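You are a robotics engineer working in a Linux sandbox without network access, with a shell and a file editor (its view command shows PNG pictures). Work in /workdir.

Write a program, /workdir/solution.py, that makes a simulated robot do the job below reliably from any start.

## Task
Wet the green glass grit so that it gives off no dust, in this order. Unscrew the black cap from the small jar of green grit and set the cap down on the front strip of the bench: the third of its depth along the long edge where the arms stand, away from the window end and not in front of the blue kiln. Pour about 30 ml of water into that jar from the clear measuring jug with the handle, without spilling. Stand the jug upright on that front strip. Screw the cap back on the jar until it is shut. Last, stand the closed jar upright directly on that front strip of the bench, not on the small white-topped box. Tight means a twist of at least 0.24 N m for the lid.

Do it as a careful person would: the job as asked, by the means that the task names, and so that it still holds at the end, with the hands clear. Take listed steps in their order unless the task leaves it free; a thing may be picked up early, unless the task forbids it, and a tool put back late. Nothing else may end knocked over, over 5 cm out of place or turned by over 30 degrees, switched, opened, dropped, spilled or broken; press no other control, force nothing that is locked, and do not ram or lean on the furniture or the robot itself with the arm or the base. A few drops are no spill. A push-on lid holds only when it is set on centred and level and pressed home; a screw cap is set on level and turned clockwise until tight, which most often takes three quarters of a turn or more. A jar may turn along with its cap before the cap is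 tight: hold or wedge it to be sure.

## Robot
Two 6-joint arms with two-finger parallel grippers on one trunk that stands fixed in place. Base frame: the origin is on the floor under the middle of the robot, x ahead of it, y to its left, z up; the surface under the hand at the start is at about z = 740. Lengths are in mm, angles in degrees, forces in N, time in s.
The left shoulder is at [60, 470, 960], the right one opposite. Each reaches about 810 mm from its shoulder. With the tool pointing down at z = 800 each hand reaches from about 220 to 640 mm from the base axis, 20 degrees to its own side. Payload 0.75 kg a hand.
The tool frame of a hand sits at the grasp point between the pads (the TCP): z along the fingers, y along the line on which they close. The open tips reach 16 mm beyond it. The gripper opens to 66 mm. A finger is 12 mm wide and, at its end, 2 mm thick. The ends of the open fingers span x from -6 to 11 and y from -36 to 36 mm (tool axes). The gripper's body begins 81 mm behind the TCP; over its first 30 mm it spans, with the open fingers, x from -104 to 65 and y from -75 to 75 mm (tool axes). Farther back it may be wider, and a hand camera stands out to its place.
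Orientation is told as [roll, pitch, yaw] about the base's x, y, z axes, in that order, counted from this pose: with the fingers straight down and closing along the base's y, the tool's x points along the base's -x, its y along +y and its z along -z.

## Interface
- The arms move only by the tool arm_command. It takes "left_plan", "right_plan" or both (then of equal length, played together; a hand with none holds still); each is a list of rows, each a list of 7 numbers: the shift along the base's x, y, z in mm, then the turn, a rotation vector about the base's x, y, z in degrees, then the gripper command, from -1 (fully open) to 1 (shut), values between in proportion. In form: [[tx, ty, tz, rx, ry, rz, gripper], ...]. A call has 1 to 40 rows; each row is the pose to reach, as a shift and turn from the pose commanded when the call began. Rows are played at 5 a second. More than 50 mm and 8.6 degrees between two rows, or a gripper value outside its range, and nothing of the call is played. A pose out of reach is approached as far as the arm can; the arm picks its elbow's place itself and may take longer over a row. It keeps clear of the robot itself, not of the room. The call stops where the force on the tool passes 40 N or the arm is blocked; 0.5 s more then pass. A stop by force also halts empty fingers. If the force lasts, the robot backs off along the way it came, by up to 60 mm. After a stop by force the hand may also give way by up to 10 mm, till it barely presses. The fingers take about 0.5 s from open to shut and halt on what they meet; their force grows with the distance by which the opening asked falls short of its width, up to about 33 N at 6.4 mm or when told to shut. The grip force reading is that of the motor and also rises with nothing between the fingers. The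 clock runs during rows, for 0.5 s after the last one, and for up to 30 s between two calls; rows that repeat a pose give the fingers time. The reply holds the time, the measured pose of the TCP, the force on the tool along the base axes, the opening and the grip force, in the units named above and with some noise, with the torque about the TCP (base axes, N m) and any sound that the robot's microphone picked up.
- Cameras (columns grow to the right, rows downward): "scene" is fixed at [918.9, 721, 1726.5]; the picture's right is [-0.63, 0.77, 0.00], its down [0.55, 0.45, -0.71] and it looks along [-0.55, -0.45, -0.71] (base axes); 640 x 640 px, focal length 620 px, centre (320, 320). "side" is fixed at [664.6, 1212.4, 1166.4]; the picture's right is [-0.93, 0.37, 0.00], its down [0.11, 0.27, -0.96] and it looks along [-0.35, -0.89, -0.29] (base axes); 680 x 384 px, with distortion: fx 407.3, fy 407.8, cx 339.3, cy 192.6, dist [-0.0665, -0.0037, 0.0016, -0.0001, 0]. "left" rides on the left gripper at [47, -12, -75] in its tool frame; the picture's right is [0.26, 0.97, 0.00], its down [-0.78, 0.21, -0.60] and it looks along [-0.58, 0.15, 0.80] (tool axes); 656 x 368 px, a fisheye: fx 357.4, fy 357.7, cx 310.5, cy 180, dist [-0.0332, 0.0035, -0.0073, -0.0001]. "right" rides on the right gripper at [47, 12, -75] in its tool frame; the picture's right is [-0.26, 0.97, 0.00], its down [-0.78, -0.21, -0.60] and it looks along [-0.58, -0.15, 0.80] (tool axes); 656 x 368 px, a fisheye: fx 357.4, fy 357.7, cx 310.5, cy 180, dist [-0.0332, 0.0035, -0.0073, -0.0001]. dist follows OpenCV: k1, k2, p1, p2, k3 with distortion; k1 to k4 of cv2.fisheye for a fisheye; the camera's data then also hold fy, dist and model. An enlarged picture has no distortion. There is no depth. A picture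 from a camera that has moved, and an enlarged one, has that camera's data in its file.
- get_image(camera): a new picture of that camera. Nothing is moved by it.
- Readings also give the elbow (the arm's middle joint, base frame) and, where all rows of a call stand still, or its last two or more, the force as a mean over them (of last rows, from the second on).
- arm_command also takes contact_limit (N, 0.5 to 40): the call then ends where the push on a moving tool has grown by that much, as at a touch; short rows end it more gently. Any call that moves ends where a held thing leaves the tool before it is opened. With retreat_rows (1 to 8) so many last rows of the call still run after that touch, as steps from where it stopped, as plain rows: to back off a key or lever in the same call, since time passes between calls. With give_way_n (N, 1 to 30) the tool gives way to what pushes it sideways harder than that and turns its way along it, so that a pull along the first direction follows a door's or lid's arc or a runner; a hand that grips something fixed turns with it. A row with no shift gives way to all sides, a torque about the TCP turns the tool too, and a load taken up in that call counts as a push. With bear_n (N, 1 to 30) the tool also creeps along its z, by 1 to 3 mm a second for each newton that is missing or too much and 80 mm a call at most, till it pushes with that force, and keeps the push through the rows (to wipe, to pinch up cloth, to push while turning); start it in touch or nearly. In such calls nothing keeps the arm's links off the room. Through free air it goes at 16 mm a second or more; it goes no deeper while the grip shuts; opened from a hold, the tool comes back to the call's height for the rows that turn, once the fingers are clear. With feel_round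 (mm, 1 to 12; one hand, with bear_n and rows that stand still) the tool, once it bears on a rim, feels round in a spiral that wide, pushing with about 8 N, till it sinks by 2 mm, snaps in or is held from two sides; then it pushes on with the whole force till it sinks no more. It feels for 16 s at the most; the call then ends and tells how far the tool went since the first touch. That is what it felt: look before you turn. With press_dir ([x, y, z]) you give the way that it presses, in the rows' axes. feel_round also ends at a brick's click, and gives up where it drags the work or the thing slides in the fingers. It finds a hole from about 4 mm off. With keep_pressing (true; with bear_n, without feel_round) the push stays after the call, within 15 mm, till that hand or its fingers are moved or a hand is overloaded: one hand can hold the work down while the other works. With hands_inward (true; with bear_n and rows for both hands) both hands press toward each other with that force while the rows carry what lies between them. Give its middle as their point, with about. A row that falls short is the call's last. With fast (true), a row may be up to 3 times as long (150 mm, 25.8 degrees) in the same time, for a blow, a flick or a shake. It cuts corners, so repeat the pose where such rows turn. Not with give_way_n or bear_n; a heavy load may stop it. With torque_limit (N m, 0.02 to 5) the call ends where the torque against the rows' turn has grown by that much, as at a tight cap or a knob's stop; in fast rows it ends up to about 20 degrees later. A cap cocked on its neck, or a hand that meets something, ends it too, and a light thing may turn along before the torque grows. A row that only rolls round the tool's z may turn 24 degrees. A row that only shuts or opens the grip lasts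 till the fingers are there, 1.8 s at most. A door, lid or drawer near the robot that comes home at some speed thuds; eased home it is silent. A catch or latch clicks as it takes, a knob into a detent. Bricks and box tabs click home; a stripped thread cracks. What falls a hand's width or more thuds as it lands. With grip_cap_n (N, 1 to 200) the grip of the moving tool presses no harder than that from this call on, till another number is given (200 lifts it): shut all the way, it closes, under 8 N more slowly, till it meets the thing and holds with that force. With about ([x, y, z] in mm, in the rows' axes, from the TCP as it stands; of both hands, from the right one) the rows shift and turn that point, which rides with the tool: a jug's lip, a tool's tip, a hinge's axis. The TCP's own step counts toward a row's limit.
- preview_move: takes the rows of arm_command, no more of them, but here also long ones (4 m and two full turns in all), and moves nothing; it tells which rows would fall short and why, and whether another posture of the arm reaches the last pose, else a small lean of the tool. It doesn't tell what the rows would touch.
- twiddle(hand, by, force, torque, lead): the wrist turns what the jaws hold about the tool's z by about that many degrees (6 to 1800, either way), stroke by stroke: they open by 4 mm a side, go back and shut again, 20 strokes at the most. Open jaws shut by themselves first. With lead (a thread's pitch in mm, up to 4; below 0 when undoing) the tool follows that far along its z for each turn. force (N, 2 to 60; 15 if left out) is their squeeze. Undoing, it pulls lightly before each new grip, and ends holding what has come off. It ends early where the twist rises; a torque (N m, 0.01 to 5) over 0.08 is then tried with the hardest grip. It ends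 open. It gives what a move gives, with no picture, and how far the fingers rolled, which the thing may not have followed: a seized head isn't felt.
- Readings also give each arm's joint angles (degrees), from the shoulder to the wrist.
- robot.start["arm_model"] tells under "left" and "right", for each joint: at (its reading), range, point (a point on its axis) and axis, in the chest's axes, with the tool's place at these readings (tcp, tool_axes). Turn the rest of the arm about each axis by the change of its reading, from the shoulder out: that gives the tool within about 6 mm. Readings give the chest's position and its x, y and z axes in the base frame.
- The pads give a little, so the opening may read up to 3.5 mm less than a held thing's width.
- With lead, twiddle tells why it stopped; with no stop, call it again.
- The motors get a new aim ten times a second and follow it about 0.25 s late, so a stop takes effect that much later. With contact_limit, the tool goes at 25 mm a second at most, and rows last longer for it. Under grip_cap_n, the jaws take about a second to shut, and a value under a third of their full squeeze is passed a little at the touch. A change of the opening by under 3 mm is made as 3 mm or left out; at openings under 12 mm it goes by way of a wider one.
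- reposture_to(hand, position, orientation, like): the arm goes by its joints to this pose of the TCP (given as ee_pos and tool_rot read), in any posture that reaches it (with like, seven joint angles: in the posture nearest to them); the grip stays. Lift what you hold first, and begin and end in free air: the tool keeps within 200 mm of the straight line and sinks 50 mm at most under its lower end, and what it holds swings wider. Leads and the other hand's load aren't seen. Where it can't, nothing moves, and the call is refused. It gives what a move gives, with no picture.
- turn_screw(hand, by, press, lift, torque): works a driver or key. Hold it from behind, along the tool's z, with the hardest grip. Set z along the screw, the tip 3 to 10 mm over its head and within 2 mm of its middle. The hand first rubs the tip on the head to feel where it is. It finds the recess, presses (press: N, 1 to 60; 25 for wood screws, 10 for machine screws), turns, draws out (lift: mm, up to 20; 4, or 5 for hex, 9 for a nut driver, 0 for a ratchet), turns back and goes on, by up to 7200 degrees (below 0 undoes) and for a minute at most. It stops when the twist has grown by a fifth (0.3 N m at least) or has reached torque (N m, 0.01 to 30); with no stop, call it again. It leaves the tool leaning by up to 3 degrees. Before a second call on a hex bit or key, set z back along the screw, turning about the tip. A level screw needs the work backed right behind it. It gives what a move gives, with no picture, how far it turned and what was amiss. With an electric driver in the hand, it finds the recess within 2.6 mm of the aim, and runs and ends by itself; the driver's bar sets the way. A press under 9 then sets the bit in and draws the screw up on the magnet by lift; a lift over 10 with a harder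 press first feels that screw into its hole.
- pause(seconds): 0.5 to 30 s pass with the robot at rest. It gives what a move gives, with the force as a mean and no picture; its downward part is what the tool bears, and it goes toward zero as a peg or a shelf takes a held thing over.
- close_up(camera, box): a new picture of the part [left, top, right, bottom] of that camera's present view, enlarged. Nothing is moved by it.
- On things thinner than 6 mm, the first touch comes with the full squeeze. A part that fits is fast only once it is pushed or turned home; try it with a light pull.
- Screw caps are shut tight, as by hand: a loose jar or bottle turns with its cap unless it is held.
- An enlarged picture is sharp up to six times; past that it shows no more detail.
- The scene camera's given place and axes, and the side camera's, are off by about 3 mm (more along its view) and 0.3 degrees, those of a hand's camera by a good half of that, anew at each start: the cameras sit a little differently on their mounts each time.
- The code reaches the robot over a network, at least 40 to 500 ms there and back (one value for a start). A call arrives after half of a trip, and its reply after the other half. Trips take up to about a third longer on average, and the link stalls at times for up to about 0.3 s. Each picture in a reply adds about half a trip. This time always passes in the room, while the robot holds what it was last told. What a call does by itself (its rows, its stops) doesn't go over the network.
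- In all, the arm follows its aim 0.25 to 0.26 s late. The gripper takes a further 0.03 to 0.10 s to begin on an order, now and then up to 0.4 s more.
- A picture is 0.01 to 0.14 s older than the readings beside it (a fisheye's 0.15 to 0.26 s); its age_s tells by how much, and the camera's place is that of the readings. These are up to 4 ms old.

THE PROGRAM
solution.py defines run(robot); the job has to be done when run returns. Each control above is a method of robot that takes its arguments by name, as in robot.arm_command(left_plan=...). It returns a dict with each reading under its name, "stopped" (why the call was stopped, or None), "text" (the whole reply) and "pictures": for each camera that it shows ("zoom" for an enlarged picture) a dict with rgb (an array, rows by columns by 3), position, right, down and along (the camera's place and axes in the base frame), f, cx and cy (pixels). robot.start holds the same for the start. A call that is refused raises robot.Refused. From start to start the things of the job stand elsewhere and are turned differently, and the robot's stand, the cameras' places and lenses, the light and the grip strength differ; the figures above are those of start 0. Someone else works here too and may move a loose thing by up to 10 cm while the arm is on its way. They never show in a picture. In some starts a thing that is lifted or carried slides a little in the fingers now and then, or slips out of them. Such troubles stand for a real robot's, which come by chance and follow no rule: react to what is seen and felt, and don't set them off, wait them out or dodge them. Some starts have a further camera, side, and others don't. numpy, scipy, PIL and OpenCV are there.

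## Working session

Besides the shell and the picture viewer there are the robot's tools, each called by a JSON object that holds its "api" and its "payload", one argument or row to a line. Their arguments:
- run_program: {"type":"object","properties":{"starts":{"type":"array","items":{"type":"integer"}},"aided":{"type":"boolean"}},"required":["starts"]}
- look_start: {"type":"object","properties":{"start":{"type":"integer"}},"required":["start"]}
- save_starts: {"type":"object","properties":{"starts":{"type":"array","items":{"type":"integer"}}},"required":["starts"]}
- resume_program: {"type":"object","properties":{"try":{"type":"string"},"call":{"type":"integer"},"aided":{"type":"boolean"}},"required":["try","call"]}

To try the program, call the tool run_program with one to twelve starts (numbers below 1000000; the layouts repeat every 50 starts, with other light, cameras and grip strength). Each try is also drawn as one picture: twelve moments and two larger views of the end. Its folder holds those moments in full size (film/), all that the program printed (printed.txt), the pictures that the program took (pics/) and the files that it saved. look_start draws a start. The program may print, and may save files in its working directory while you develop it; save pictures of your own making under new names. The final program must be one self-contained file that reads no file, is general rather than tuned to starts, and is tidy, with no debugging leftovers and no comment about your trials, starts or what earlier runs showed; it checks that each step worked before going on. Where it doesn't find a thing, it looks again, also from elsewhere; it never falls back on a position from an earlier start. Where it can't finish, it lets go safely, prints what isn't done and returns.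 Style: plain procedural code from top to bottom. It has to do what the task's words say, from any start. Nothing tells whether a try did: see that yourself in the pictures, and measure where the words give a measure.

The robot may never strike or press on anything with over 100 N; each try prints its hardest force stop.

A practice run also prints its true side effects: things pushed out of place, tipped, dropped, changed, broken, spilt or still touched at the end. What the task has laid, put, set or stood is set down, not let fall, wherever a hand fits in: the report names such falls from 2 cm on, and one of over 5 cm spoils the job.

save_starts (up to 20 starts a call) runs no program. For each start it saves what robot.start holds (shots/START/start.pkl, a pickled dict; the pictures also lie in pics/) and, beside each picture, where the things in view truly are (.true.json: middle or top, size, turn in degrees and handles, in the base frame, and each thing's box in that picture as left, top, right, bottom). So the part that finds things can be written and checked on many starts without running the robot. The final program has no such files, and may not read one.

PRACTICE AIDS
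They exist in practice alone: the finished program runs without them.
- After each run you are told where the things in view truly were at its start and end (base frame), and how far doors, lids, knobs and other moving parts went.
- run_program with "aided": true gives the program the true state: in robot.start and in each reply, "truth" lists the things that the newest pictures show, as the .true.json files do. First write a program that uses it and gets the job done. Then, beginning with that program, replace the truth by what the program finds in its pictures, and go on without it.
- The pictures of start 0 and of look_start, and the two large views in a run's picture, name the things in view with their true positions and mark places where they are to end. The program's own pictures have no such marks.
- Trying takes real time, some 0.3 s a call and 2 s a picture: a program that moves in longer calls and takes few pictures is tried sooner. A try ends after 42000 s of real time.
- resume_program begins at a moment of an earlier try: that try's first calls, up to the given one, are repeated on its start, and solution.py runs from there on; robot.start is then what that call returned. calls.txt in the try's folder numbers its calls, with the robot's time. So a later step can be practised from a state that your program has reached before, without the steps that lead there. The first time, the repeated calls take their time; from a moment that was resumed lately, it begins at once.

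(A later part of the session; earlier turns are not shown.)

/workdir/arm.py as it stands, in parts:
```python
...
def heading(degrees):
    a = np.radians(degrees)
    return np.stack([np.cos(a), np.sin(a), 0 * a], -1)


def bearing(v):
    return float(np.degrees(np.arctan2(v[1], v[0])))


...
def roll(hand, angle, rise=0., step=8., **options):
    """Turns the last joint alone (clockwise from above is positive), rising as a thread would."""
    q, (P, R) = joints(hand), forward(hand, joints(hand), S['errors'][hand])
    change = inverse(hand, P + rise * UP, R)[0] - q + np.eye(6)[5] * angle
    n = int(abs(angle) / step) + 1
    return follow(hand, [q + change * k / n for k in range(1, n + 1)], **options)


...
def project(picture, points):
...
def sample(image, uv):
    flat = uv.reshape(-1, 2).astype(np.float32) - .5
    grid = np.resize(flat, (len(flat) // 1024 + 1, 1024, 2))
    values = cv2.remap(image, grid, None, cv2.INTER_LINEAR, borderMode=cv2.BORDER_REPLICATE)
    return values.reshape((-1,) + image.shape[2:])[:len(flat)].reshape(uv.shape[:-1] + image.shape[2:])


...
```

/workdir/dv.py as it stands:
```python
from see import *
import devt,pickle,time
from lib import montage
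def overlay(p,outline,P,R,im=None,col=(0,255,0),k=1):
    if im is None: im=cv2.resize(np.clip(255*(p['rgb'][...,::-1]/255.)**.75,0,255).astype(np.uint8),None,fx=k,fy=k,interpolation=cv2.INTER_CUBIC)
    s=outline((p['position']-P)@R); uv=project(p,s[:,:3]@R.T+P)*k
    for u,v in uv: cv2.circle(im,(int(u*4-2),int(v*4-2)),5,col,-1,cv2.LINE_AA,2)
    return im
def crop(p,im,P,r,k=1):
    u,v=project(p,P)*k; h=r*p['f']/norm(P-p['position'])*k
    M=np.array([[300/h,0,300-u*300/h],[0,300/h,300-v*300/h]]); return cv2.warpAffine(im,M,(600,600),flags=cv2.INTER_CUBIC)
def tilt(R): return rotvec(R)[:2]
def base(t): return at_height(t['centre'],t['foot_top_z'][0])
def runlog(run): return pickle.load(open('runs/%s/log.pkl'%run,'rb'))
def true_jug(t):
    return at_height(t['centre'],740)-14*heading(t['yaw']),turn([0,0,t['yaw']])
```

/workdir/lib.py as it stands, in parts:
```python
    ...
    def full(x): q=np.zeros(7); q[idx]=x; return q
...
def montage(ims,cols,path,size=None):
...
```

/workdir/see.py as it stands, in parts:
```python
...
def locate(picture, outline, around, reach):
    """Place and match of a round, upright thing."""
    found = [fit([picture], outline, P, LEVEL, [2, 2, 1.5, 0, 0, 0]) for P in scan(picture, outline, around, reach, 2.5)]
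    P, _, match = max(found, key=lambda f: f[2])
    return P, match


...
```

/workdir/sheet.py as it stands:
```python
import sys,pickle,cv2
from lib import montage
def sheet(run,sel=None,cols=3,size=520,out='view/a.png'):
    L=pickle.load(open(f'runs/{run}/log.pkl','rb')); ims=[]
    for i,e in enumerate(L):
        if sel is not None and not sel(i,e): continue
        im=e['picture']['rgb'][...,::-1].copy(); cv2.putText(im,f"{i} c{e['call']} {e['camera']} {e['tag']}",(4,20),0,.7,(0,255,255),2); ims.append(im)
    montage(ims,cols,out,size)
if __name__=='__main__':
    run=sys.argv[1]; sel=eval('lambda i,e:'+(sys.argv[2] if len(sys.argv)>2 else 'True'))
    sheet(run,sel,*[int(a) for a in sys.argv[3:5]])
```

```bash
cd /workdir && ls runs runs/016_start0 && cut -c1-210 runs/016_start0/out.txt | head -150
```

```text
runs:
003_start0
004_start0
004_start7
005_start0
005_start3
005_start7
006_start14
006_start20
006_start29
007_start0
008_start34
009_start34
010_start34
011_start34
012_start34
013_start34
014_start0
014_start3
014_start7
015_start0
015_start3
016_start0
017_start0
018_start0
019_start0
020_start0
021_start0
022_start0
023_start0
024_start0

runs/016_start0:
calls.txt
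cp_brought.pkl
cp_jug.pkl
cp_open.pkl
cp_over.pkl
cp_poured.pkl
cp_ready.pkl
cp_turned.pkl
film
film.png
log.pkl
out.txt
pics
printed.txt
solution.py
state.pkl
         true  jar [380, -100, 842, -90, 0]  lid [380, -100, 876, -90, 0]  jug [354, 216, 812, -63, 0]  box [380, -100, 773, -90, 0]
  3   2.8 r travel<hover           [ 301.1 -190.9 1054.3] q [48.9  2.1 88.6  0.5 89.8  0. ] F [9.7, 11.3, 4.7] [-0.4, 0.18, -0.03] o 66.1
   box [-4.8  2.3  2.   1.4  0.1 -5.4] [16 21 21 24]
  7   6.8 l travel<hover           [ 263.1  107.6 1079.2] q [60.5 11.5 71.4  0.5 97.3  0.2] F [9.3, -17.6, 7.6] [0.07, -0.05, 0.03] o 66.1
   box [-3.4 -4.8 -0.1 -1.4 -0.8  1.6] [16 24 24 17]
 13  10.5 l travel<hover           [ 243.7  314.8 1074.6] q [ 39.5 -22.1 109.3  -0.2  93.7  -2.8] F [8.7, -7.9, 7.1] [0.25, 0.29, 0.02] o 66.1
[399.3 254.8 868. ] [383.4 191.4 868. ] 30.61759657121192 -103.61901672552253 125.87739260664313
 16  12.3 l fingers<ready_jug      [ 243.9  315.9 1073.9] q [ 39.3 -22.3 109.6  -0.3  93.5  -2.8] F [6.7, -3.5, 2.2] [-0.2, -0.07, -0.05] o 44.1
 17  14.6 l travel<hover           [393.8 257.4 936.8] q [ 31.8  12.6  97.5   0.4  73.  -32.7] F [-13.1, 7.1, -1.6] [0.24, 0.27, 0.0] o 44.1
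 20  16.2 l move<ready_jug         [400.5 253.6 909.8] q [ 31.9  14.8  99.8  -0.1  66.9 -32.9] F [2.9, -1.3, 5.9] [0.1, 0.31, -0.03] o 44.1
 21  18.1 l move<ready_jug         [399.9 254.3 867.6] q [ 31.8  18.5 103.3   0.3  59.9 -32.8] F [0.8, -1.3, 4.3] [0.15, 0.1, 0.01] o 44.1
 22  19.9 l fingers<ready_jug      [399.8 253.9 867.4] q [ 31.7  18.5 103.3   0.6  59.8 -33. ] F [4.4, -4.9, 9.2] [0.18, 0.59, -0.04] o 3.8
         true  jug [352, 221, 812, -68, 0]
 24  22.2 l move<ready_jug         [397.4 257.1 885.9] q [ 31.9  16.6 102.3  -0.3  63.5 -32.4] F [-0.5, 1.3, -12.4] [-0.18, -0.43, 0.02] o 3.5
         true  jug [353, 226, 827, -67, 4]
 27  29.0 l ready_jug<body         [385.2 189.8 891.2] q [ 40.5  20.   95.8  -0.7  65.3 101.8] F [-1.3, 2.8, -2.6] [-0.02, 0.17, 0.0] o 3.5
         true  jug [436, 176, 833, 58, 3]
 30  30.6 l move<set_down          [384.  191.5 890.4] q [ 40.2  20.   96.   -0.1  65.5 101.7] F [6.9, -6.7, -2.0] [-0.15, -0.19, 0.0] o 3.5
         true  jug [434, 178, 831, 59, 4]
 31  33.1 l move<set_down          [382.4 192.8 872.2] q [ 40.1  21.3  97.7   0.1  62.7 101.6] F [-7.7, 6.3, -4.3] [-0.32, -0.41, -0.05] o 3.8
   >> ["stopped in row 8 (left hand): the force on the tool changed by as much as was asked; the commanded pose now lies on the row's line, as far along as the tool got"]
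         true  jug [433, 178, 814, 58, 3]
 32  34.5 l move<set_down          [382.4 192.7 872.4] q [ 40.1  21.3  97.6   0.1  62.8 101.3] F [-8.3, 6.7, -2.9] [-0.25, -0.46, 0.02] o 3.8
   >> ["stopped in row 2 (left hand): the force on the tool changed by as much as was asked; the commanded pose now lies on the row's line, as far along as the tool got"]
 33  35.9 l move<set_down          [383.4 190.5 871.7] q [ 40.3  21.5  97.6   0.   62.1 101.7] F [-2.2, 1.8, -2.2] [-0.39, -0.5, 0.0] o 3.8
   >> ["stopped in row 2 (left hand): the force on the tool changed by as much as was asked; the commanded pose now lies on the row's line, as far along as the tool got"]
         true  jug [435, 176, 814, 58, 2]
 34  37.3 l fingers<ready_jug      [382.6 191.  871.6] q [ 40.3  21.5  97.6   0.1  62.4 101.7] F [1.0, -1.2, -0.7] [0.07, -0.04, -0.02] o 43.8
         true  jug [432, 177, 812, 58, 0]
 35  39.1 l move<shift             [383.3 190.5 967.1] q [ 40.3  14.9  88.1   0.1  78.1 101.3] F [0.3, 1.0, -8.5] [-0.2, -0.3, 0.01] o 43.8
 36  40.6 l fingers<ready_jug      [383.4 191.  967.8] q [ 40.3  14.9  88.   -0.1  78.2 101.3] F [-5.4, 5.1, -3.4] [-0.29, -0.19, 0.02] o 65.8
 37  44.4 l travel<hover           [ 335.   244.3 1070.9] q [38.3 -0.1 88.1  0.6 93.4 -2.2] F [4.0, -3.5, -4.6] [-0.28, -0.27, 0.06] o 65.8
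CHECKPOINT ready 41
 42  48.6 l reposture<hold_jar     [325.2 -34.5 996.5] q [ 67.7  15.8 106.7  62.1 -17.7 124.6] F [2.7, -1.1, 4.6] [0.04, 0.27, -0.23] o 65.8
 43  49.5 l fingers<hold_jar       [325.1 -34.3 996.1] q [ 67.7  15.8 106.8  62.1 -17.8 124.7] F [1.9, -1.6, 6.2] [0.09, 0.32, -0.27] o 65.8
   box [-1.2  0.6  0.5  0.5 -0.5  0.6] [16 21 24 24]
 47  52.4 l move<hold_jar          [331.6 -40.9 874.9] q [ 67.   32.2 107.7  34.2 -28.  154.6] F [-5.2, 12.1, 6.5] [0.19, 0.35, -0.11] o 65.8
 50  54.3 l move<hold_jar          [349.8 -65.1 859.2] q [ 65.6  38.2 100.5  30.3 -27.3 157.9] F [-7.7, 12.1, 5.7] [0.01, 0.04, 0.07] o 65.8
 51  55.1 l move<hold_jar          [352.2 -66.2 861.7] q [ 65.7  38.4 100.1  31.  -28.1 157.2] F [-3.7, 11.3, 4.2] [0.22, 0.27, -0.16] o 65.8
 52  57.0 l move<hold_jar          [376.  -98.6 845.1] q [ 64.7  45.8  88.4  33.9 -24.  153. ] F [-8.5, 15.3, 4.5] [-0.24, -0.28, 0.12] o 65.8
 53  58.8 l fingers<hold_jar       [377.  -99.4 844.6] q [ 64.5  45.8  88.1  33.6 -23.3 153.1] F [-7.5, 10.0, 5.4] [-0.27, -0.25, 0.15] o 49.7
 57  65.0 r travel<hover           [380.  -99.6 956.3] q [ 49.1  28.8  69.   -1.1  83.9 154.6] F [-11.6, -14.8, -2.6] [0.05, 0.08, 0.01] o 66.1
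 60  66.8 r move<take_cap          [ 379.3 -100.4  920. ] q [ 49.   29.3  75.2  -1.   76.3 154.6] F [1.5, 2.5, 5.4] [-0.37, 0.15, -0.03] o 66.1
         true  lid [381, -102, 876, -91, 0]
 63  69.5 r move<take_cap          [ 381.  -103.8  888.3] q [ 48.6  31.3  78.2  -1.   71.8 154.3] F [1.9, 2.5, 4.5] [-0.31, 0.29, -0.05] o 66.1
 64  70.4 r move<take_cap          [ 381.3 -102.7  885.7] q [ 48.6  31.5  78.3  -0.8  71.3 154. ] F [-3.4, -5.5, 3.3] [-0.41, 0.22, 0.0] o 66.1
 65  72.2 r fingers<take_cap       [ 380.7 -101.   885.4] q [ 48.8  31.5  78.3  -0.8  71.  154.2] F [0.4, -0.4, 6.7] [-0.33, 0.42, 0.01] o 42.3
         true  jar [382, -101, 843, -90, 0]
 68  75.4 r roll<open_jar          [ 381.1 -100.7  885.5] q [ 48.7  31.6  78.1  -0.7  71.2 139.8] F [-6.7, -7.6, 3.9] [0.11, -0.01, -0.42] o 42.3
         true  lid [382, -101, 876, -76, 0]
 69  80.5 r roll<open_jar          [ 378.2 -100.9  888.1] q [ 49.   32.1  76.9  -0.7  72.7 -32.7] F [-5.1, -3.7, -4.0] [0.39, -0.22, -0.15] o 42.3
         true  jar [379, -103, 843, -91, 1]  lid [380, -103, 878, 97, 1]
 70  84.5 r roll<open_jar          [ 380.6 -100.4  889.1] q [  49.1   31.5   77.6   -1.2   71.9 -165.2] F [7.0, 8.5, -2.4] [-0.03, 0.03, -0.03] o 42.3
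         true  jar [382, -101, 843, -90, 1]  lid [383, -101, 880, -130, 1]
 72  86.6 r move<shift             [ 380.9 -102.2  896.9] q [  48.9   31.1   76.8   -1.2   73.5 -165.7] F [-0.1, 1.6, -8.7] [0.3, -0.33, -0.01] o 42.3
         true  lid [383, -102, 887, -130, 2]
 74  87.8 r move<shift             [ 381.6 -103.5  933.9] q [  48.8   29.    73.1   -1.1   79.3 -165.9] F [-0.2, 1.0, -7.7] [0.27, -0.3, -0.03] o 42.3
         true  lid [384, -104, 924, -130, 1]
 77  90.6 r travel<hover           [ 391.1 -263.1  929.2] q [  32.4   10.5  102.5   -1.7   67.1 -169.7] F [13.1, 8.8, -0.3] [-0.28, 0.29, 0.0] o 42.3
         true  lid [393, -263, 920, -142, 1]
 78  92.7 r move<set_down          [ 390.2 -264.   780.1] q [  32.2   27.   110.9   -1.6   43.  -169.9] F [2.9, 1.0, 5.3] [-0.2, 0.36, -0.03] o 42.3
         true  lid [391, -264, 770, -142, 1]
 79  95.2 r move<set_down          [ 388.5 -264.9  757.9] q [  32.2   30.2  111.    -1.6   40.4 -170.4] F [7.0, 3.9, -0.2] [0.1, -0.09, 0.04] o 42.3
   >> ["stopped in row 9 (right hand): the force on the tool changed by as much as was asked; the commanded pose now lies on the row's line, as far along as the tool got"]
         true  lid [390, -265, 748, -142, 2]
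 80  96.6 r fingers<open_jar       [ 389.8 -269.5  758.5] q [  31.8   30.1  111.    -2.4   40.8 -169.7] F [4.8, -2.3, 0.2] [0.23, -0.18, -0.06] o 65.5
         true  lid [390, -265, 746, -142, 0]
 81  98.3 r move<shift             [ 386.6 -263.2  843.2] q [  32.6   18.8  109.1   -1.4   53.5 -170.1] F [0.0, -1.8, -9.4] [0.15, -0.38, 0.07] o 66.1
 84 100.5 l fingers<let_go_jar     [379.5 -99.5 844.7] q [ 64.3  46.   87.7  33.9 -23.1 152.7] F [-0.1, -0.2, -0.3] [-0.09, -0.07, 0.08] o 65.5
 85 102.3 l move<shift             [335.1 -53.8 888.9] q [ 67.   32.4 105.3  33.4 -28.2 155.5] F [8.3, -13.5, -8.2] [0.26, 0.23, -0.22] o 65.5
 86 104.7 l move<shift             [ 325.2  -36.9 1025.3] q [ 67.5  13.7 104.3  71.5 -15.7 114.7] F [-0.1, -3.1, -5.1] [-0.06, -0.16, 0.35] o 65.5
CHECKPOINT open 86
[  15.2   27.1   90.2   39.9   76.2 -120.2] 2.5689386633971433e-13
 87 106.6 r move<shift             [ 390.  -260.7  952.3] q [  32.7    9.7   98.8   -1.5   72.7 -170.2] F [0.5, 1.0, -8.0] [0.28, -0.31, -0.06] o 66.1
 88 110.3 r travel<watch_pose      [ 443.  -236.5  910.4] q [  15.6   27.4   89.3   38.5   76.9 -118.6] F [-14.3, -1.8, 0.5] [-0.15, -0.33, -0.11] o 66.1
   box [ 1.2 -1.5 -1.6  0.3  0.3  0.1] [24 19 12 24]
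 92 112.3 l fingers<take_jug       [ 325.2  -37.6 1029.3] q [ 67.5  13.5 104.1  70.9 -15.6 115.1] F [3.0, -4.9, -4.7] [0.06, 0.08, -0.21] o 35.7
 93 118.0 l travel<take_jug        [437.  258.  985.9] q [ 27.2   2.1 143.4  -4.9 -47.4  13.8] F [10.4, -7.5, -6.3] [0.14, 0.38, 0.09] o 35.7
 94 119.2 l travel<take_jug        [425.4 273.1 980.1] q [ 23.5   1.2 146.9 -11.7 -50.7   5.4] F [10.7, -6.5, -6.2] [0.16, 0.35, 0.09] o 35.7
 95 121.3 l move<take_jug          [427.1 275.3 840.5] q [ 23.8  36.6 143.8  -7.7 -81.9  -2. ] F [-5.3, 2.8, 11.0] [0.19, 0.34, -0.08] o 35.7
 96 122.2 l move<take_jug          [430.5 273.1 840.8] q [ 23.5  36.8 142.9  -8.7 -81.5  -1.4] F [-8.4, 1.6, 2.6] [-0.13, -0.31, 0.1] o 35.7
 97 123.0 l move<take_jug          [432.9 272.5 847.3] q [ 23.8  36.  142.8  -8.  -81.5  -1.2] F [-3.7, 3.8, -9.2] [0.18, 0.27, -0.08] o 35.7
 98 123.8 l move<take_jug          [431.9 273.2 843. ] q [ 23.3  36.8 142.7  -9.  -82.   -1.3] F [-5.9, 0.8, 10.0] [0.18, 0.36, 0.11] o 35.7
102 126.9 l move<take_jug          [477.9 243.5 833.7] q [ 25.1  39.7 131.4  -7.5 -73.3  -0.1] F [-8.6, 5.6, 8.1] [-0.15, -0.33, -0.09] o 35.7
103 127.7 l move<take_jug          [479.6 241.8 838.3] q [ 25.7  39.  131.2  -6.1 -72.8  -0.6] F [5.1, -0.8, -13.4] [-0.21, -0.29, -0.06] o 35.7
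104 129.5 l fingers<take_jug       [479.6 240.7 840.8] q [ 25.9  38.6 131.3  -6.  -72.4   0.2] F [4.7, -1.7, -5.5] [-0.43, -0.1, -0.09] o 5.6
106 132.0 l move<shift             [479.2 241.  859.6] q [ 25.9  34.  132.6  -6.2 -68.5  -1. ] F [7.6, -2.6, -17.6] [-0.01, -0.53, -0.07] o 5.6
         true  jug [432, 178, 828, 58, 3]
CHECKPOINT jug 108
109 134.8 l move<shift             [478.1 243.  988.4] q [ 25.4   7.6 134.1  -9.3 -43.5   2.8] F [-0.6, 0.6, -15.1] [0.01, -0.46, 0.02] o 5.6
         true  jug [430, 181, 956, 57, 4]
110 137.7 l travel<bring_jug       [509.3  23.5 991.4] q [ 45.   29.1  97.3   3.6 -28.7  -1.4] F [-12.9, 14.0, -0.2] [-0.07, -0.51, -0.06] o 5.6
         true  jug [449, -31, 965, 47, 0]
111 141.6 l bring_jug<body         [ 494.1    5.9 1016.7] q [ 50.2  28.   95.6  22.2 -30.1 -65.9] F [-8.4, 11.2, 1.8] [0.26, 0.29, -0.09] o 5.6
         true  jug [466, -14, 938, 47, 48]
115 145.0 l bring_jug<body         [ 478.9   -8.5 1011.9] q [ 53.1  29.1  95.5  26.4 -32.8 -79.7] F [-8.8, 14.3, 0.8] [0.26, 0.25, -0.19] o 5.6
         true  jug [461, -17, 928, 47, 59]
CHECKPOINT brought 118
120 146.6 l move<pour              [ 476.6  -10.7 1012.2] q [ 53.3  29.2  95.4  26.2 -33.1 -81. ] F [2.8, -0.9, 0.1] [-0.11, 0.02, 0.04] o 5.6
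         true  jug [460, -17, 928, 46, 61]
122 147.7 l move<pour              [ 476.7  -10.5 1010.3] q [ 53.3  29.2  95.4  26.6 -32.8 -81.5] F [2.3, -3.0, -7.5] [-0.04, -0.09, 0.05] o 5.6
         true  jug [460, -17, 926, 46, 61]
124 148.7 l move<pour              [ 473.4  -13.  1011.5] q [ 53.9  29.1  95.4  27.7 -32.6 -83.1] F [0.5, 0.8, -12.2] [0.05, 0.01, -0.1] o 5.6
         true  jug [457, -18, 927, 45, 61]
126 149.8 l move<pour              [ 474.7  -12.1 1016.6] q [ 53.8  28.9  95.2  27.7 -33.1 -83.4] F [-0.4, -1.4, -11.6] [0.18, 0.34, -0.12] o 5.6
         true  jug [460, -18, 932, 47, 62]
128 151.0 l move<pour              [ 474.2  -13.4 1017.3] q [ 53.8  28.8  95.1  27.1 -32.8 -83.7] F [-0.1, 0.2, -12.6] [-0.03, -0.03, 0.08] o 5.6
130 152.1 l move<pour              [ 474.4  -13.2 1018.7] q [ 53.9  28.8  94.9  28.2 -32.8 -84.8] F [-0.7, 1.9, -11.0] [0.12, 0.08, -0.14] o 5.6
         true  jug [460, -18, 934, 47, 63]
132 153.2 l move<pour              [ 473.8  -13.9 1021.2] q [ 54.1  28.8  94.8  28.1 -33.4 -85.4] F [4.4, -4.7, -7.4] [0.14, 0.39, -0.1] o 5.6
         true  jug [461, -19, 936, 48, 63]
134 154.3 l move<pour              [ 472.6  -15.4 1019.9] q [ 54.3  28.7  94.6  29.1 -32.5 -87.1] F [-2.3, 2.3, -9.6] [-0.24, -0.26, 0.24] o 5.6
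         true  jug [459, -19, 935, 46, 64]
136 155.3 l move<pour              [ 472.2  -16.5 1020.9] q [ 54.3  28.7  94.5  28.9 -32.6 -86.8] F [4.4, -6.0, -7.2] [0.27, 0.25, -0.19] o 5.6
138 156.3 l move<pour              [ 470.7  -17.1 1022.4] q [ 54.6  28.7  94.6  29.2 -33.  -88.1] F [7.2, -9.1, -7.3] [0.0, -0.06, -0.07] o 5.6
         true  jug [459, -20, 937, 47, 65]
140 157.4 l move<pour              [ 468.8  -18.1 1021.3] q [ 54.9  28.6  94.6  30.3 -32.8 -89.7] F [6.4, -8.9, -10.3] [-0.24, -0.35, 0.13] o 5.6
         true  jug [457, -19, 936, 46, 66]
142 158.4 l move<pour              [ 467.9  -19.  1021.7] q [ 54.9  28.6  94.6  29.7 -32.7 -89.4] F [3.0, -6.1, -11.9] [-0.27, -0.22, 0.21] o 5.6
144 159.5 l move<pour              [ 468.7  -18.1 1021.6] q [ 54.9  28.6  94.6  30.5 -32.7 -90.6] F [2.4, -1.3, -11.3] [0.22, 0.24, -0.27] o 5.6
146 160.5 l move<pour              [ 465.8  -20.2 1023.9] q [ 55.3  28.5  94.5  30.8 -33.2 -91.4] F [0.6, 0.6, -11.4] [0.26, 0.24, -0.25] o 5.6
         true  jug [456, -20, 938, 47, 67]
148 161.5 l move<pour              [ 465.8  -22.4 1027. ] q [ 55.4  28.5  94.   30.5 -32.7 -91.5] F [-2.7, 0.5, -11.6] [-0.26, -0.22, 0.23] o 5.6
         true  jug [456, -23, 941, 47, 67]
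150 162.5 l move<pour              [ 466.1  -22.1 1027.4] q [ 55.5  28.5  93.9  31.6 -32.7 -93. ] F [1.4, 1.8, -11.1] [0.26, 0.26, -0.24] o 5.6
152 163.6 l move<pour              [ 464.7  -23.2 1028.7] q [ 55.7  28.4  93.8  31.8 -32.8 -93.7] F [4.2, -4.1, -10.4] [0.22, 0.25, -0.26] o 5.6
         true  jug [456, -22, 943, 47, 68]
154 165.8 l move<pour              [ 477.2   -9.7 1019.4] q [ 53.1  28.4  95.3  25.9 -32.1 -80.2] F [2.1, -4.2, 0.3] [-0.22, -0.26, 0.23] o 5.6
         true  jug [460, -17, 935, 46, 60]
156 170.3 l return_jug<body        [ 508.2   21.6 1004.9] q [ 44.7  27.8  96.8   0.3 -27.1   0.5] F [1.3, -2.2, 2.6] [0.23, -0.18, 0.06] o 5.6
         true  jug [446, -31, 978, 45, 0]
157 173.0 l travel<return_jug      [477.2 240.9 976.6] q [ 26.2  10.5 134.8  -7.  -48.3   1. ] F [12.6, -8.0, -10.9] [0.38, 0.2, 0.12] o 5.6
         true  jug [431, 178, 944, 58, 4]
158 174.8 l move<set_down          [475.2 244.3 864.3] q [ 26.   32.9 134.   -5.3 -69.1  -2. ] F [-7.8, 5.1, 8.1] [0.42, 0.23, -0.09] o 5.6
         true  jug [429, 181, 832, 58, 4]
159 177.3 l move<set_down          [482.1 242.  842.4] q [ 25.7  39.3 130.8  -5.8 -74.2  -0.5] F [-6.2, 6.1, 12.3] [0.0, 0.79, -0.32] o 5.9
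         true  jug [434, 179, 814, 57, 1]
160 178.7 l fingers<return_jug     [480.7 240.8 838.6] q [ 25.6  39.8 130.7  -6.4 -74.2  -1.8] F [-3.7, 2.9, 8.8] [0.2, 0.32, -0.04] o 35.7
         true  jug [434, 177, 812, 57, 0]
164 181.6 l move<shift             [432.3 268.9 848.5] q [ 24.5  36.6 142.5  -7.4 -82.9  -2.7] F [7.2, -4.0, -13.7] [0.19, 0.35, 0.06] o 35.7
165 184.1 l move<shift             [433.9 268.2 998.8] q [ 24.3  -0.3 144.6 -10.1 -48.3   2.8] F [-1.3, 1.6, -12.4] [-0.2, -0.28, 0.04] o 35.7
CHECKPOINT poured 166
167 185.9 r move<shift             [ 446.9 -238.6  967.1] q [  15.3   23.7   83.6   37.8   84.5 -113.1] F [0.0, 1.0, -8.8] [0.15, -0.31, -0.25] o 66.1
168 189.5 r travel<hover           [ 385.  -266.7  932. ] q [  32.     8.7  104.1   -0.2   67.4 -171. ] F [13.5, 7.6, 0.5] [-0.18, 0.4, -0.06] o 66.1
169 195.5 l travel<hold_jar        [348.6 -13.5 980.8] q [ 65.3  17.  108.7  58.5 -21.1 120.7] F [-6.8, 11.9, 2.2] [-0.11, -0.23, 0.32] o 35.7
170 196.5 l travel<hold_jar        [335.  -27.1 980.8] q [ 67.   17.6 107.1  62.3 -19.8 124.2] F [-6.0, 13.8, 1.1] [-0.06, -0.28, 0.2] o 35.7
171 198.4 l fingers<hold_jar       [334.6 -27.7 980.1] q [ 67.   17.7 107.1  61.9 -19.7 124.5] F [2.3, -2.7, 2.2] [0.08, 0.34, -0.27] o 65.8
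   box [-0.4  0.1  0.2  0.1 -0.   0. ] [20 24 24 24]
175 201.3 l move<hold_jar          [332.8 -45.2 889. ] q [ 66.5  31.2 107.3  31.2 -28.  157.7] F [-5.6, 8.9, 5.9] [0.22, 0.32, -0.1] o 65.8
178 203.1 l move<hold_jar          [352.3 -67.8 860. ] q [ 65.6  38.8  99.3  31.4 -27.1 156.5] F [-7.0, 13.6, 3.9] [-0.22, -0.25, 0.08] o 65.8
```

View /workdir/start0/pics/000_scene.png

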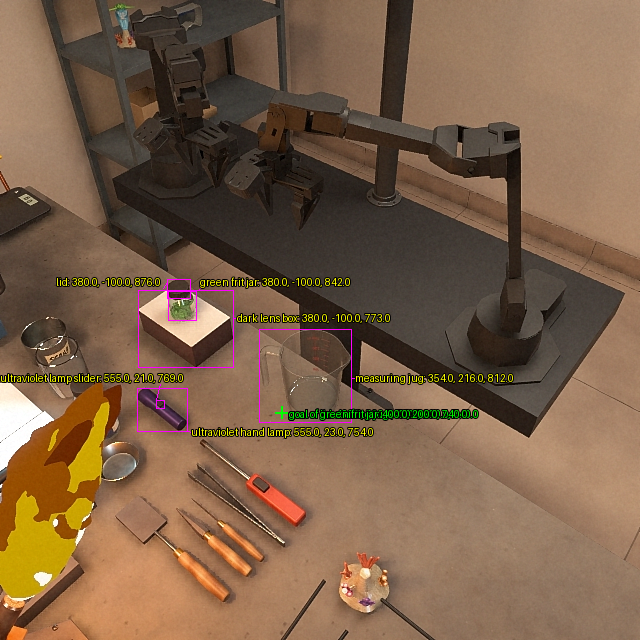

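```bash
cd /workdir && python3 - <<'E'
from dv import *
L=runlog('016_start0')
for i,e in enumerate(L):
    if 44<i<86: print(i,e['call'],e['camera'],e['tag'],e['picture']['rgb'].shape,round(e['picture']['f']),e['truth'].get('measuring jug',{}).get('tilt'))
L2=runlog('013_start34')
for i,e in enumerate(L2): print(i,e['call'],e['camera'],e['tag'],e['picture']['rgb'].shape,round(e['picture']['f']),e['truth'].get('measuring jug',{}).get('tilt'))
E
python3 sheet.py 016_start0 'i in (55,58,70,73,74,75,76)' 4 480
```

```text
45 91 right_zoom find_jar (656, 656, 3) 1073 0
46 99 left take_jug (368, 656, 3) 357 0
47 100 right take_jug (368, 656, 3) 357 0
48 101 right_zoom take_jug (656, 656, 3) 1149 0
49 105 left take_jug (368, 656, 3) 357 1
50 107 left take_jug (368, 656, 3) 357 3
51 108 right take_jug (368, 656, 3) 357 3
52 112 right bring_jug (368, 656, 3) 357 49
53 113 right_zoom bring_jug (656, 656, 3) 441 49
54 114 left bring_jug (368, 656, 3) 357 49
55 116 right bring_jug (368, 656, 3) 357 59
56 117 right_zoom bring_jug (656, 656, 3) 441 59
57 118 scene bring_jug (640, 640, 3) 620 59
58 119 right_zoom pour (656, 656, 3) 1167 59
59 121 right_zoom pour (656, 656, 3) 1167 61
60 123 right_zoom pour (656, 656, 3) 1167 61
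61 125 right_zoom pour (656, 656, 3) 1167 61
62 127 right_zoom pour (656, 656, 3) 1167 62
63 129 right_zoom pour (656, 656, 3) 1167 62
64 131 right_zoom pour (656, 656, 3) 1167 63
65 133 right_zoom pour (656, 656, 3) 1168 63
66 135 right_zoom pour (656, 656, 3) 1169 64
67 137 right_zoom pour (656, 656, 3) 1168 64
68 139 right_zoom pour (656, 656, 3) 1168 65
69 141 right_zoom pour (656, 656, 3) 1167 66
70 143 right_zoom pour (656, 656, 3) 1167 66
71 145 right_zoom pour (656, 656, 3) 1167 66
72 147 right_zoom pour (656, 656, 3) 1167 67
73 149 right_zoom pour (656, 656, 3) 1167 67
74 151 right_zoom pour (656, 656, 3) 1168 68
75 153 right_zoom pour (656, 656, 3) 1168 68
76 155 right_zoom pour (656, 656, 3) 1168 60
77 161 left return_jug (368, 656, 3) 357 0
78 162 scene return_jug (640, 640, 3) 620 0
79 163 scene_zoom return_jug (640, 640, 3) 3150 0
80 166 right return_jug (368, 656, 3) 357 0
81 172 left sight_box (368, 656, 3) 357 0
82 173 left find_jar (368, 656, 3) 357 0
83 174 left_zoom find_jar (656, 656, 3) 1068 0
84 176 left find_jar (368, 656, 3) 357 0
85 177 left_zoom find_jar (656, 656, 3) 656 0
0 74 right  (368, 656, 3) 357 3
1 75 right_zoom  (656, 656, 3) 936 3
2 82 right  (368, 656, 3) 357 67
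3 83 scene  (640, 640, 3) 879 67
4 84 scene_zoom  (640, 640, 3) 3965 67
5 86 right 68.0 (368, 656, 3) 357 69
6 87 right_zoom 68.0 (656, 656, 3) 939 69
7 89 right 69.0 (368, 656, 3) 357 70
8 90 right_zoom 69.0 (656, 656, 3) 939 70
9 92 right 70.0 (368, 656, 3) 357 70
10 93 right_zoom 70.0 (656, 656, 3) 938 70
11 95 right 71.0 (368, 656, 3) 357 72
12 96 right_zoom 71.0 (656, 656, 3) 938 72
13 98 right 72.0 (368, 656, 3) 357 73
14 99 right_zoom 72.0 (656, 656, 3) 938 73
15 101 right 73.0 (368, 656, 3) 357 73
16 102 right_zoom 73.0 (656, 656, 3) 938 73
17 104 right 74.0 (368, 656, 3) 357 75
18 105 right_zoom 74.0 (656, 656, 3) 939 75
19 106 scene  (640, 640, 3) 879 75
20 107 scene_zoom  (640, 640, 3) 3965 75
21 109 right 75.0 (368, 656, 3) 357 75
22 110 right_zoom 75.0 (656, 656, 3) 938 75
23 112 right 76.0 (368, 656, 3) 357 76
24 113 right_zoom 76.0 (656, 656, 3) 938 76
25 115 right 77.0 (368, 656, 3) 357 77
26 116 right_zoom 77.0 (656, 656, 3) 938 77
27 118 right 78.0 (368, 656, 3) 357 79
28 119 right_zoom 78.0 (656, 656, 3) 938 79
29 120 scene  (640, 640, 3) 879 79
30 121 scene_zoom  (640, 640, 3) 3965 79
31 123 right 79.0 (368, 656, 3) 357 79
32 124 right_zoom 79.0 (656, 656, 3) 938 79
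33 126 right 80.0 (368, 656, 3) 357 81
34 127 right_zoom 80.0 (656, 656, 3) 938 81
35 129 right_zoom  (656, 656, 3) 1725 67
36 130 scene  (640, 640, 3) 879 67
37 131 scene_zoom  (640, 640, 3) 10439 67
```

View /workdir/view/a.png

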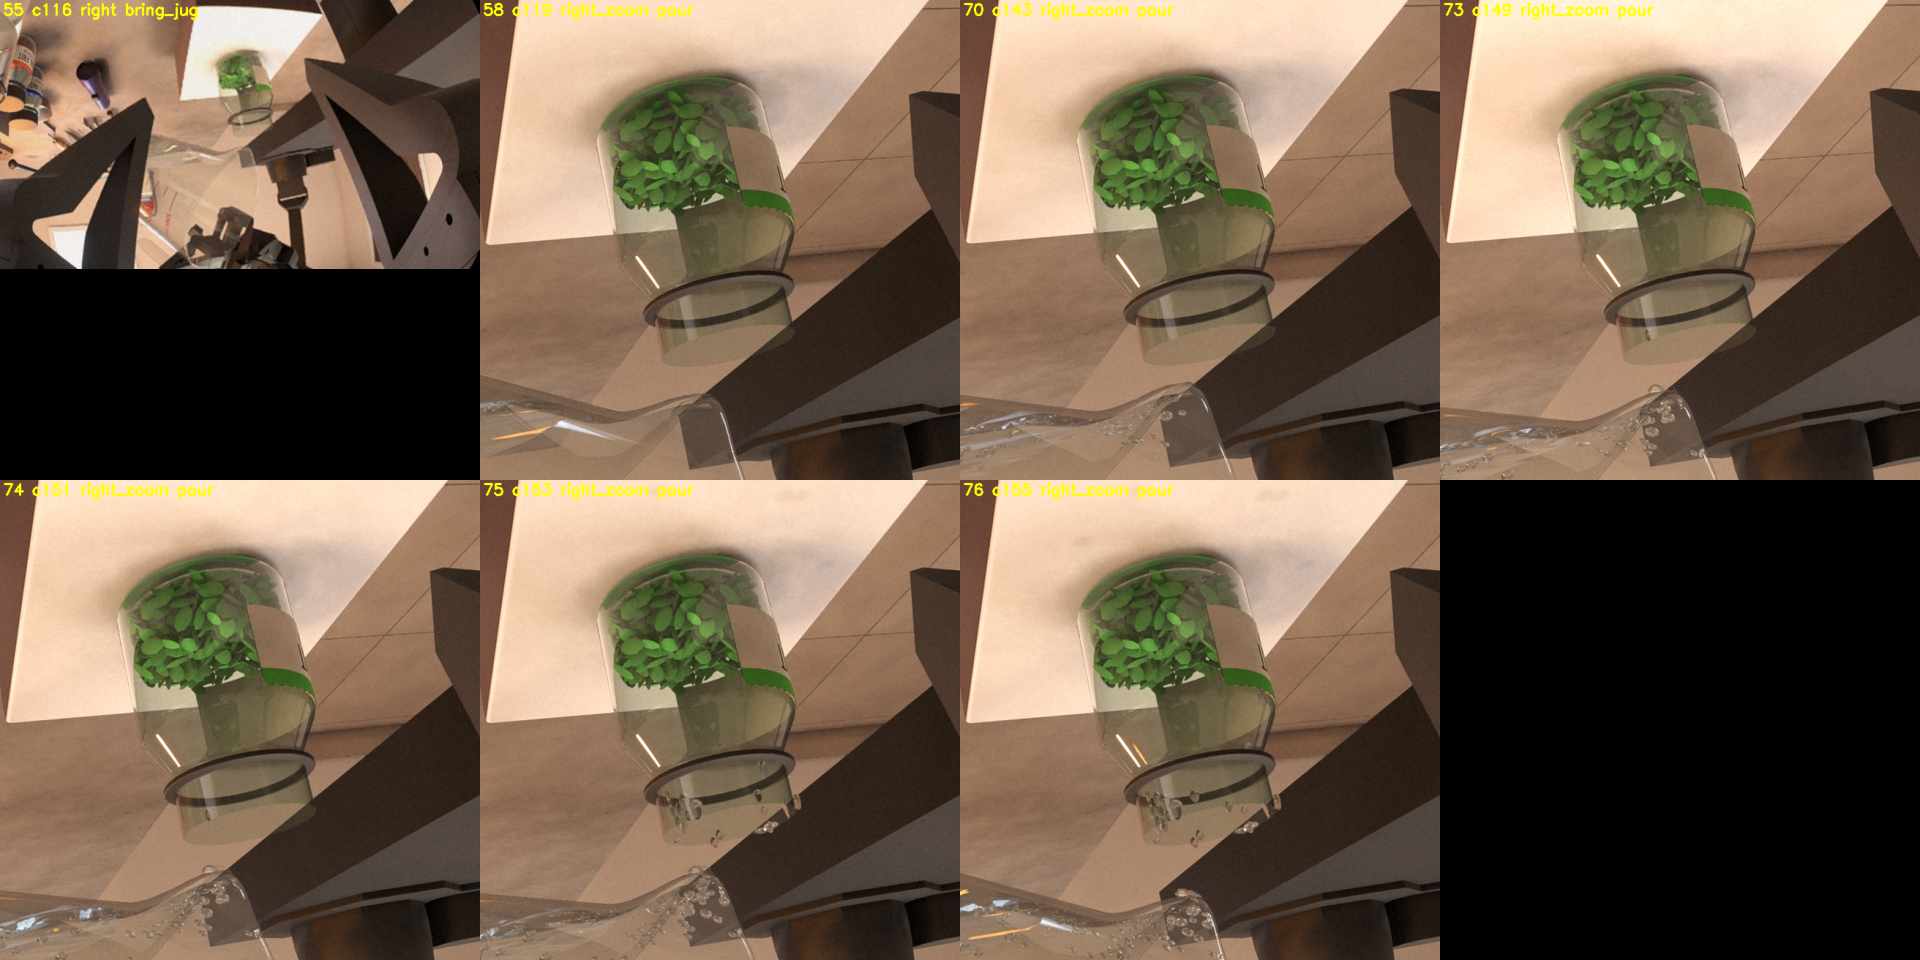

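```bash
cd /workdir && cat > t9.py <<'E'
from dv import *
import sys
def chart(p,jar,R=23.5):
    t=bearing(p['position']-jar); z=np.arange(-2,60,.2)
    P=jar+R*heading(t+np.arange(-65,65.1,.5))[None]+z[:,None,None]*UP
    return sample(np.log(cv2.GaussianBlur(p['rgb'].astype(np.float32),(0,0),1)+8),project(p,P))
def show(run,idx,jar0,out):
    L=runlog(run); p=L[idx[0]]['picture']
    jar,m=locate(p,open_jar_outline,np.array(jar0,float),12); print(jar,m,p['position']-jar)
    ref=chart(p,jar); ims=[];ds=[];raw=[]
    for i in idx[1:]:
        c=chart(L[i]['picture'],jar)
        W=np.eye(2,3,dtype=np.float32); cv2.findTransformECC(ref[...,1],c[...,1],W,cv2.MOTION_TRANSLATION)
        c=cv2.warpAffine(c,W,c.shape[1::-1],flags=cv2.INTER_LINEAR|cv2.WARP_INVERSE_MAP,borderMode=cv2.BORDER_REPLICATE)
        d=c-ref; ims.append(np.clip(np.exp(c[::-1,:,::-1])*1.5,0,255).astype(np.uint8)); ds.append(np.clip(128+400*d[::-1,:,::-1],0,255).astype(np.uint8))
    montage(ims+ds,len(ims),out,270)
if __name__=='__main__':
    show('013_start34',[1,6,8,10,12,14,16,18],[376,-151,806],'view/a.png')
    show('016_start0',[58,70,72,73,74,75,76],[382,-101,806],'view/b.png')
E
python3 t9.py
```

```text
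[ 377.66943698 -144.1608292   806.62889145] 0.7405494197153202 [  21.53292779 -233.60364156  130.76073587]
[378.43710239 -96.13660282 804.60430918] 0.5981073122630488 [  91.5464158  -224.29117526  132.33859956]
```

View /workdir/view/a.png

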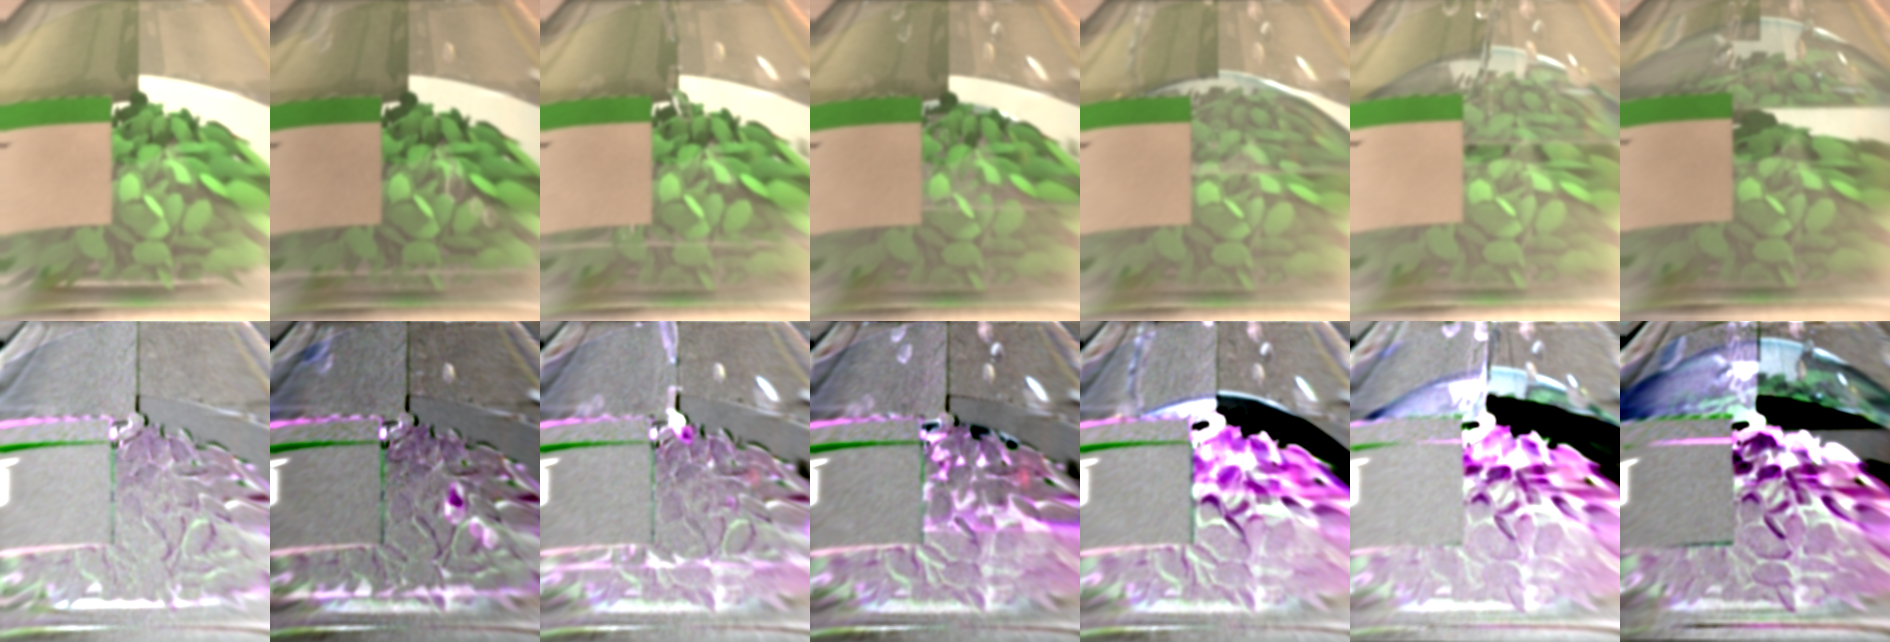

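View /workdir/view/b.png

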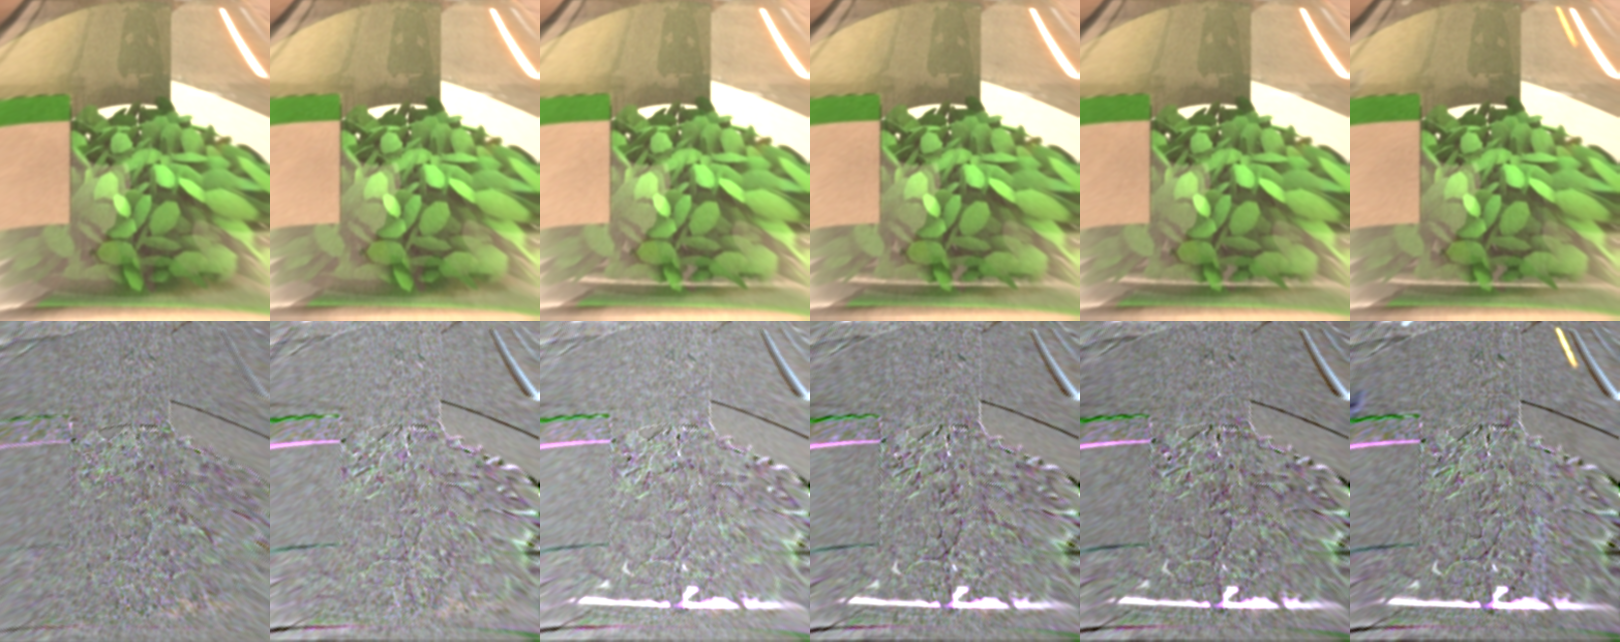

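```bash
cd /workdir && cat > t10.py <<'E'
from dv import *
Z=np.arange(-2,50,.2)
def chart(p,jar,R=23.5):
    t=bearing(p['position']-jar)
    P=jar+R*heading(t+np.arange(-55,55.1,.5))[None]+Z[:,None,None]*UP
    return sample(np.log(cv2.GaussianBlur(p['rgb'].astype(np.float32),(0,0),1)+8),project(p,P))
def prof(ref,c):
    W=np.eye(2,3,dtype=np.float32); cv2.findTransformECC(ref[...,1],c[...,1],W,cv2.MOTION_TRANSLATION)
    c=cv2.warpAffine(c,W,c.shape[1::-1],flags=cv2.INTER_LINEAR|cv2.WARP_INVERSE_MAP,borderMode=cv2.BORDER_REPLICATE)
    d=(c-ref)@np.float32([1,-2,1]); g=np.clip(-(ref@np.float32([1,-2,1])),0,None)
    d=cv2.GaussianBlur(d,(0,0),1.5)
    k=7; r=np.minimum(d-np.roll(d,k,0),d-np.roll(d,-k,0))
    r2=d-.5*(np.roll(d,k,0)+np.roll(d,-k,0))
    return d,np.clip(r,-.05,.05).mean(1),np.clip(r2,-.05,.05).mean(1),np.clip(d,-.3,.3).mean(1)
def show(run,idx,jar0):
    L=runlog(run); p=L[idx[0]]['picture']
    jar,m=locate(p,open_jar_outline,np.array(jar0,float),12)
    ref=chart(p,jar); ims=[]
    for i in idx[1:]:
        d,a,b,c=prof(ref,chart(L[i]['picture'],jar))
        im=np.dstack([np.clip(128+500*d,0,255).astype(np.uint8)]*3); pl=np.full((len(Z),200,3),255,np.uint8); pl[:,100]=200
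        for v,col,s in((a,(0,0,255),2000),(b,(0,160,0),2000),(c,(255,0,0),400)):
            cv2.polylines(pl,[np.c_[100+v*s,np.arange(len(Z))].astype(np.int32)],False,col)
        ims.append(np.hstack([im,pl])[::-1]); k=np.argmax(b*(Z<35)*(Z>2)); print(i,round(Z[k],1),round(b[k],3),round(a[k],3))
    return ims
if __name__=='__main__':
    montage(show('013_start34',[1,6,8,10,12,14,16],[376,-151,806])+show('016_start0',[58,70,72,73],[382,-101,806]),3,'view/a.png',620)
E
python3 t10.py
```

```text
6 16.0 0.025 0.01
8 7.2 0.048 0.037
10 12.6 0.045 0.032
12 34.4 0.027 -0.021
14 34.8 0.025 -0.029
16 32.2 0.022 -0.004
70 5.4 0.009 -0.002
72 5.2 0.011 -0.004
73 5.4 0.042 0.034
```

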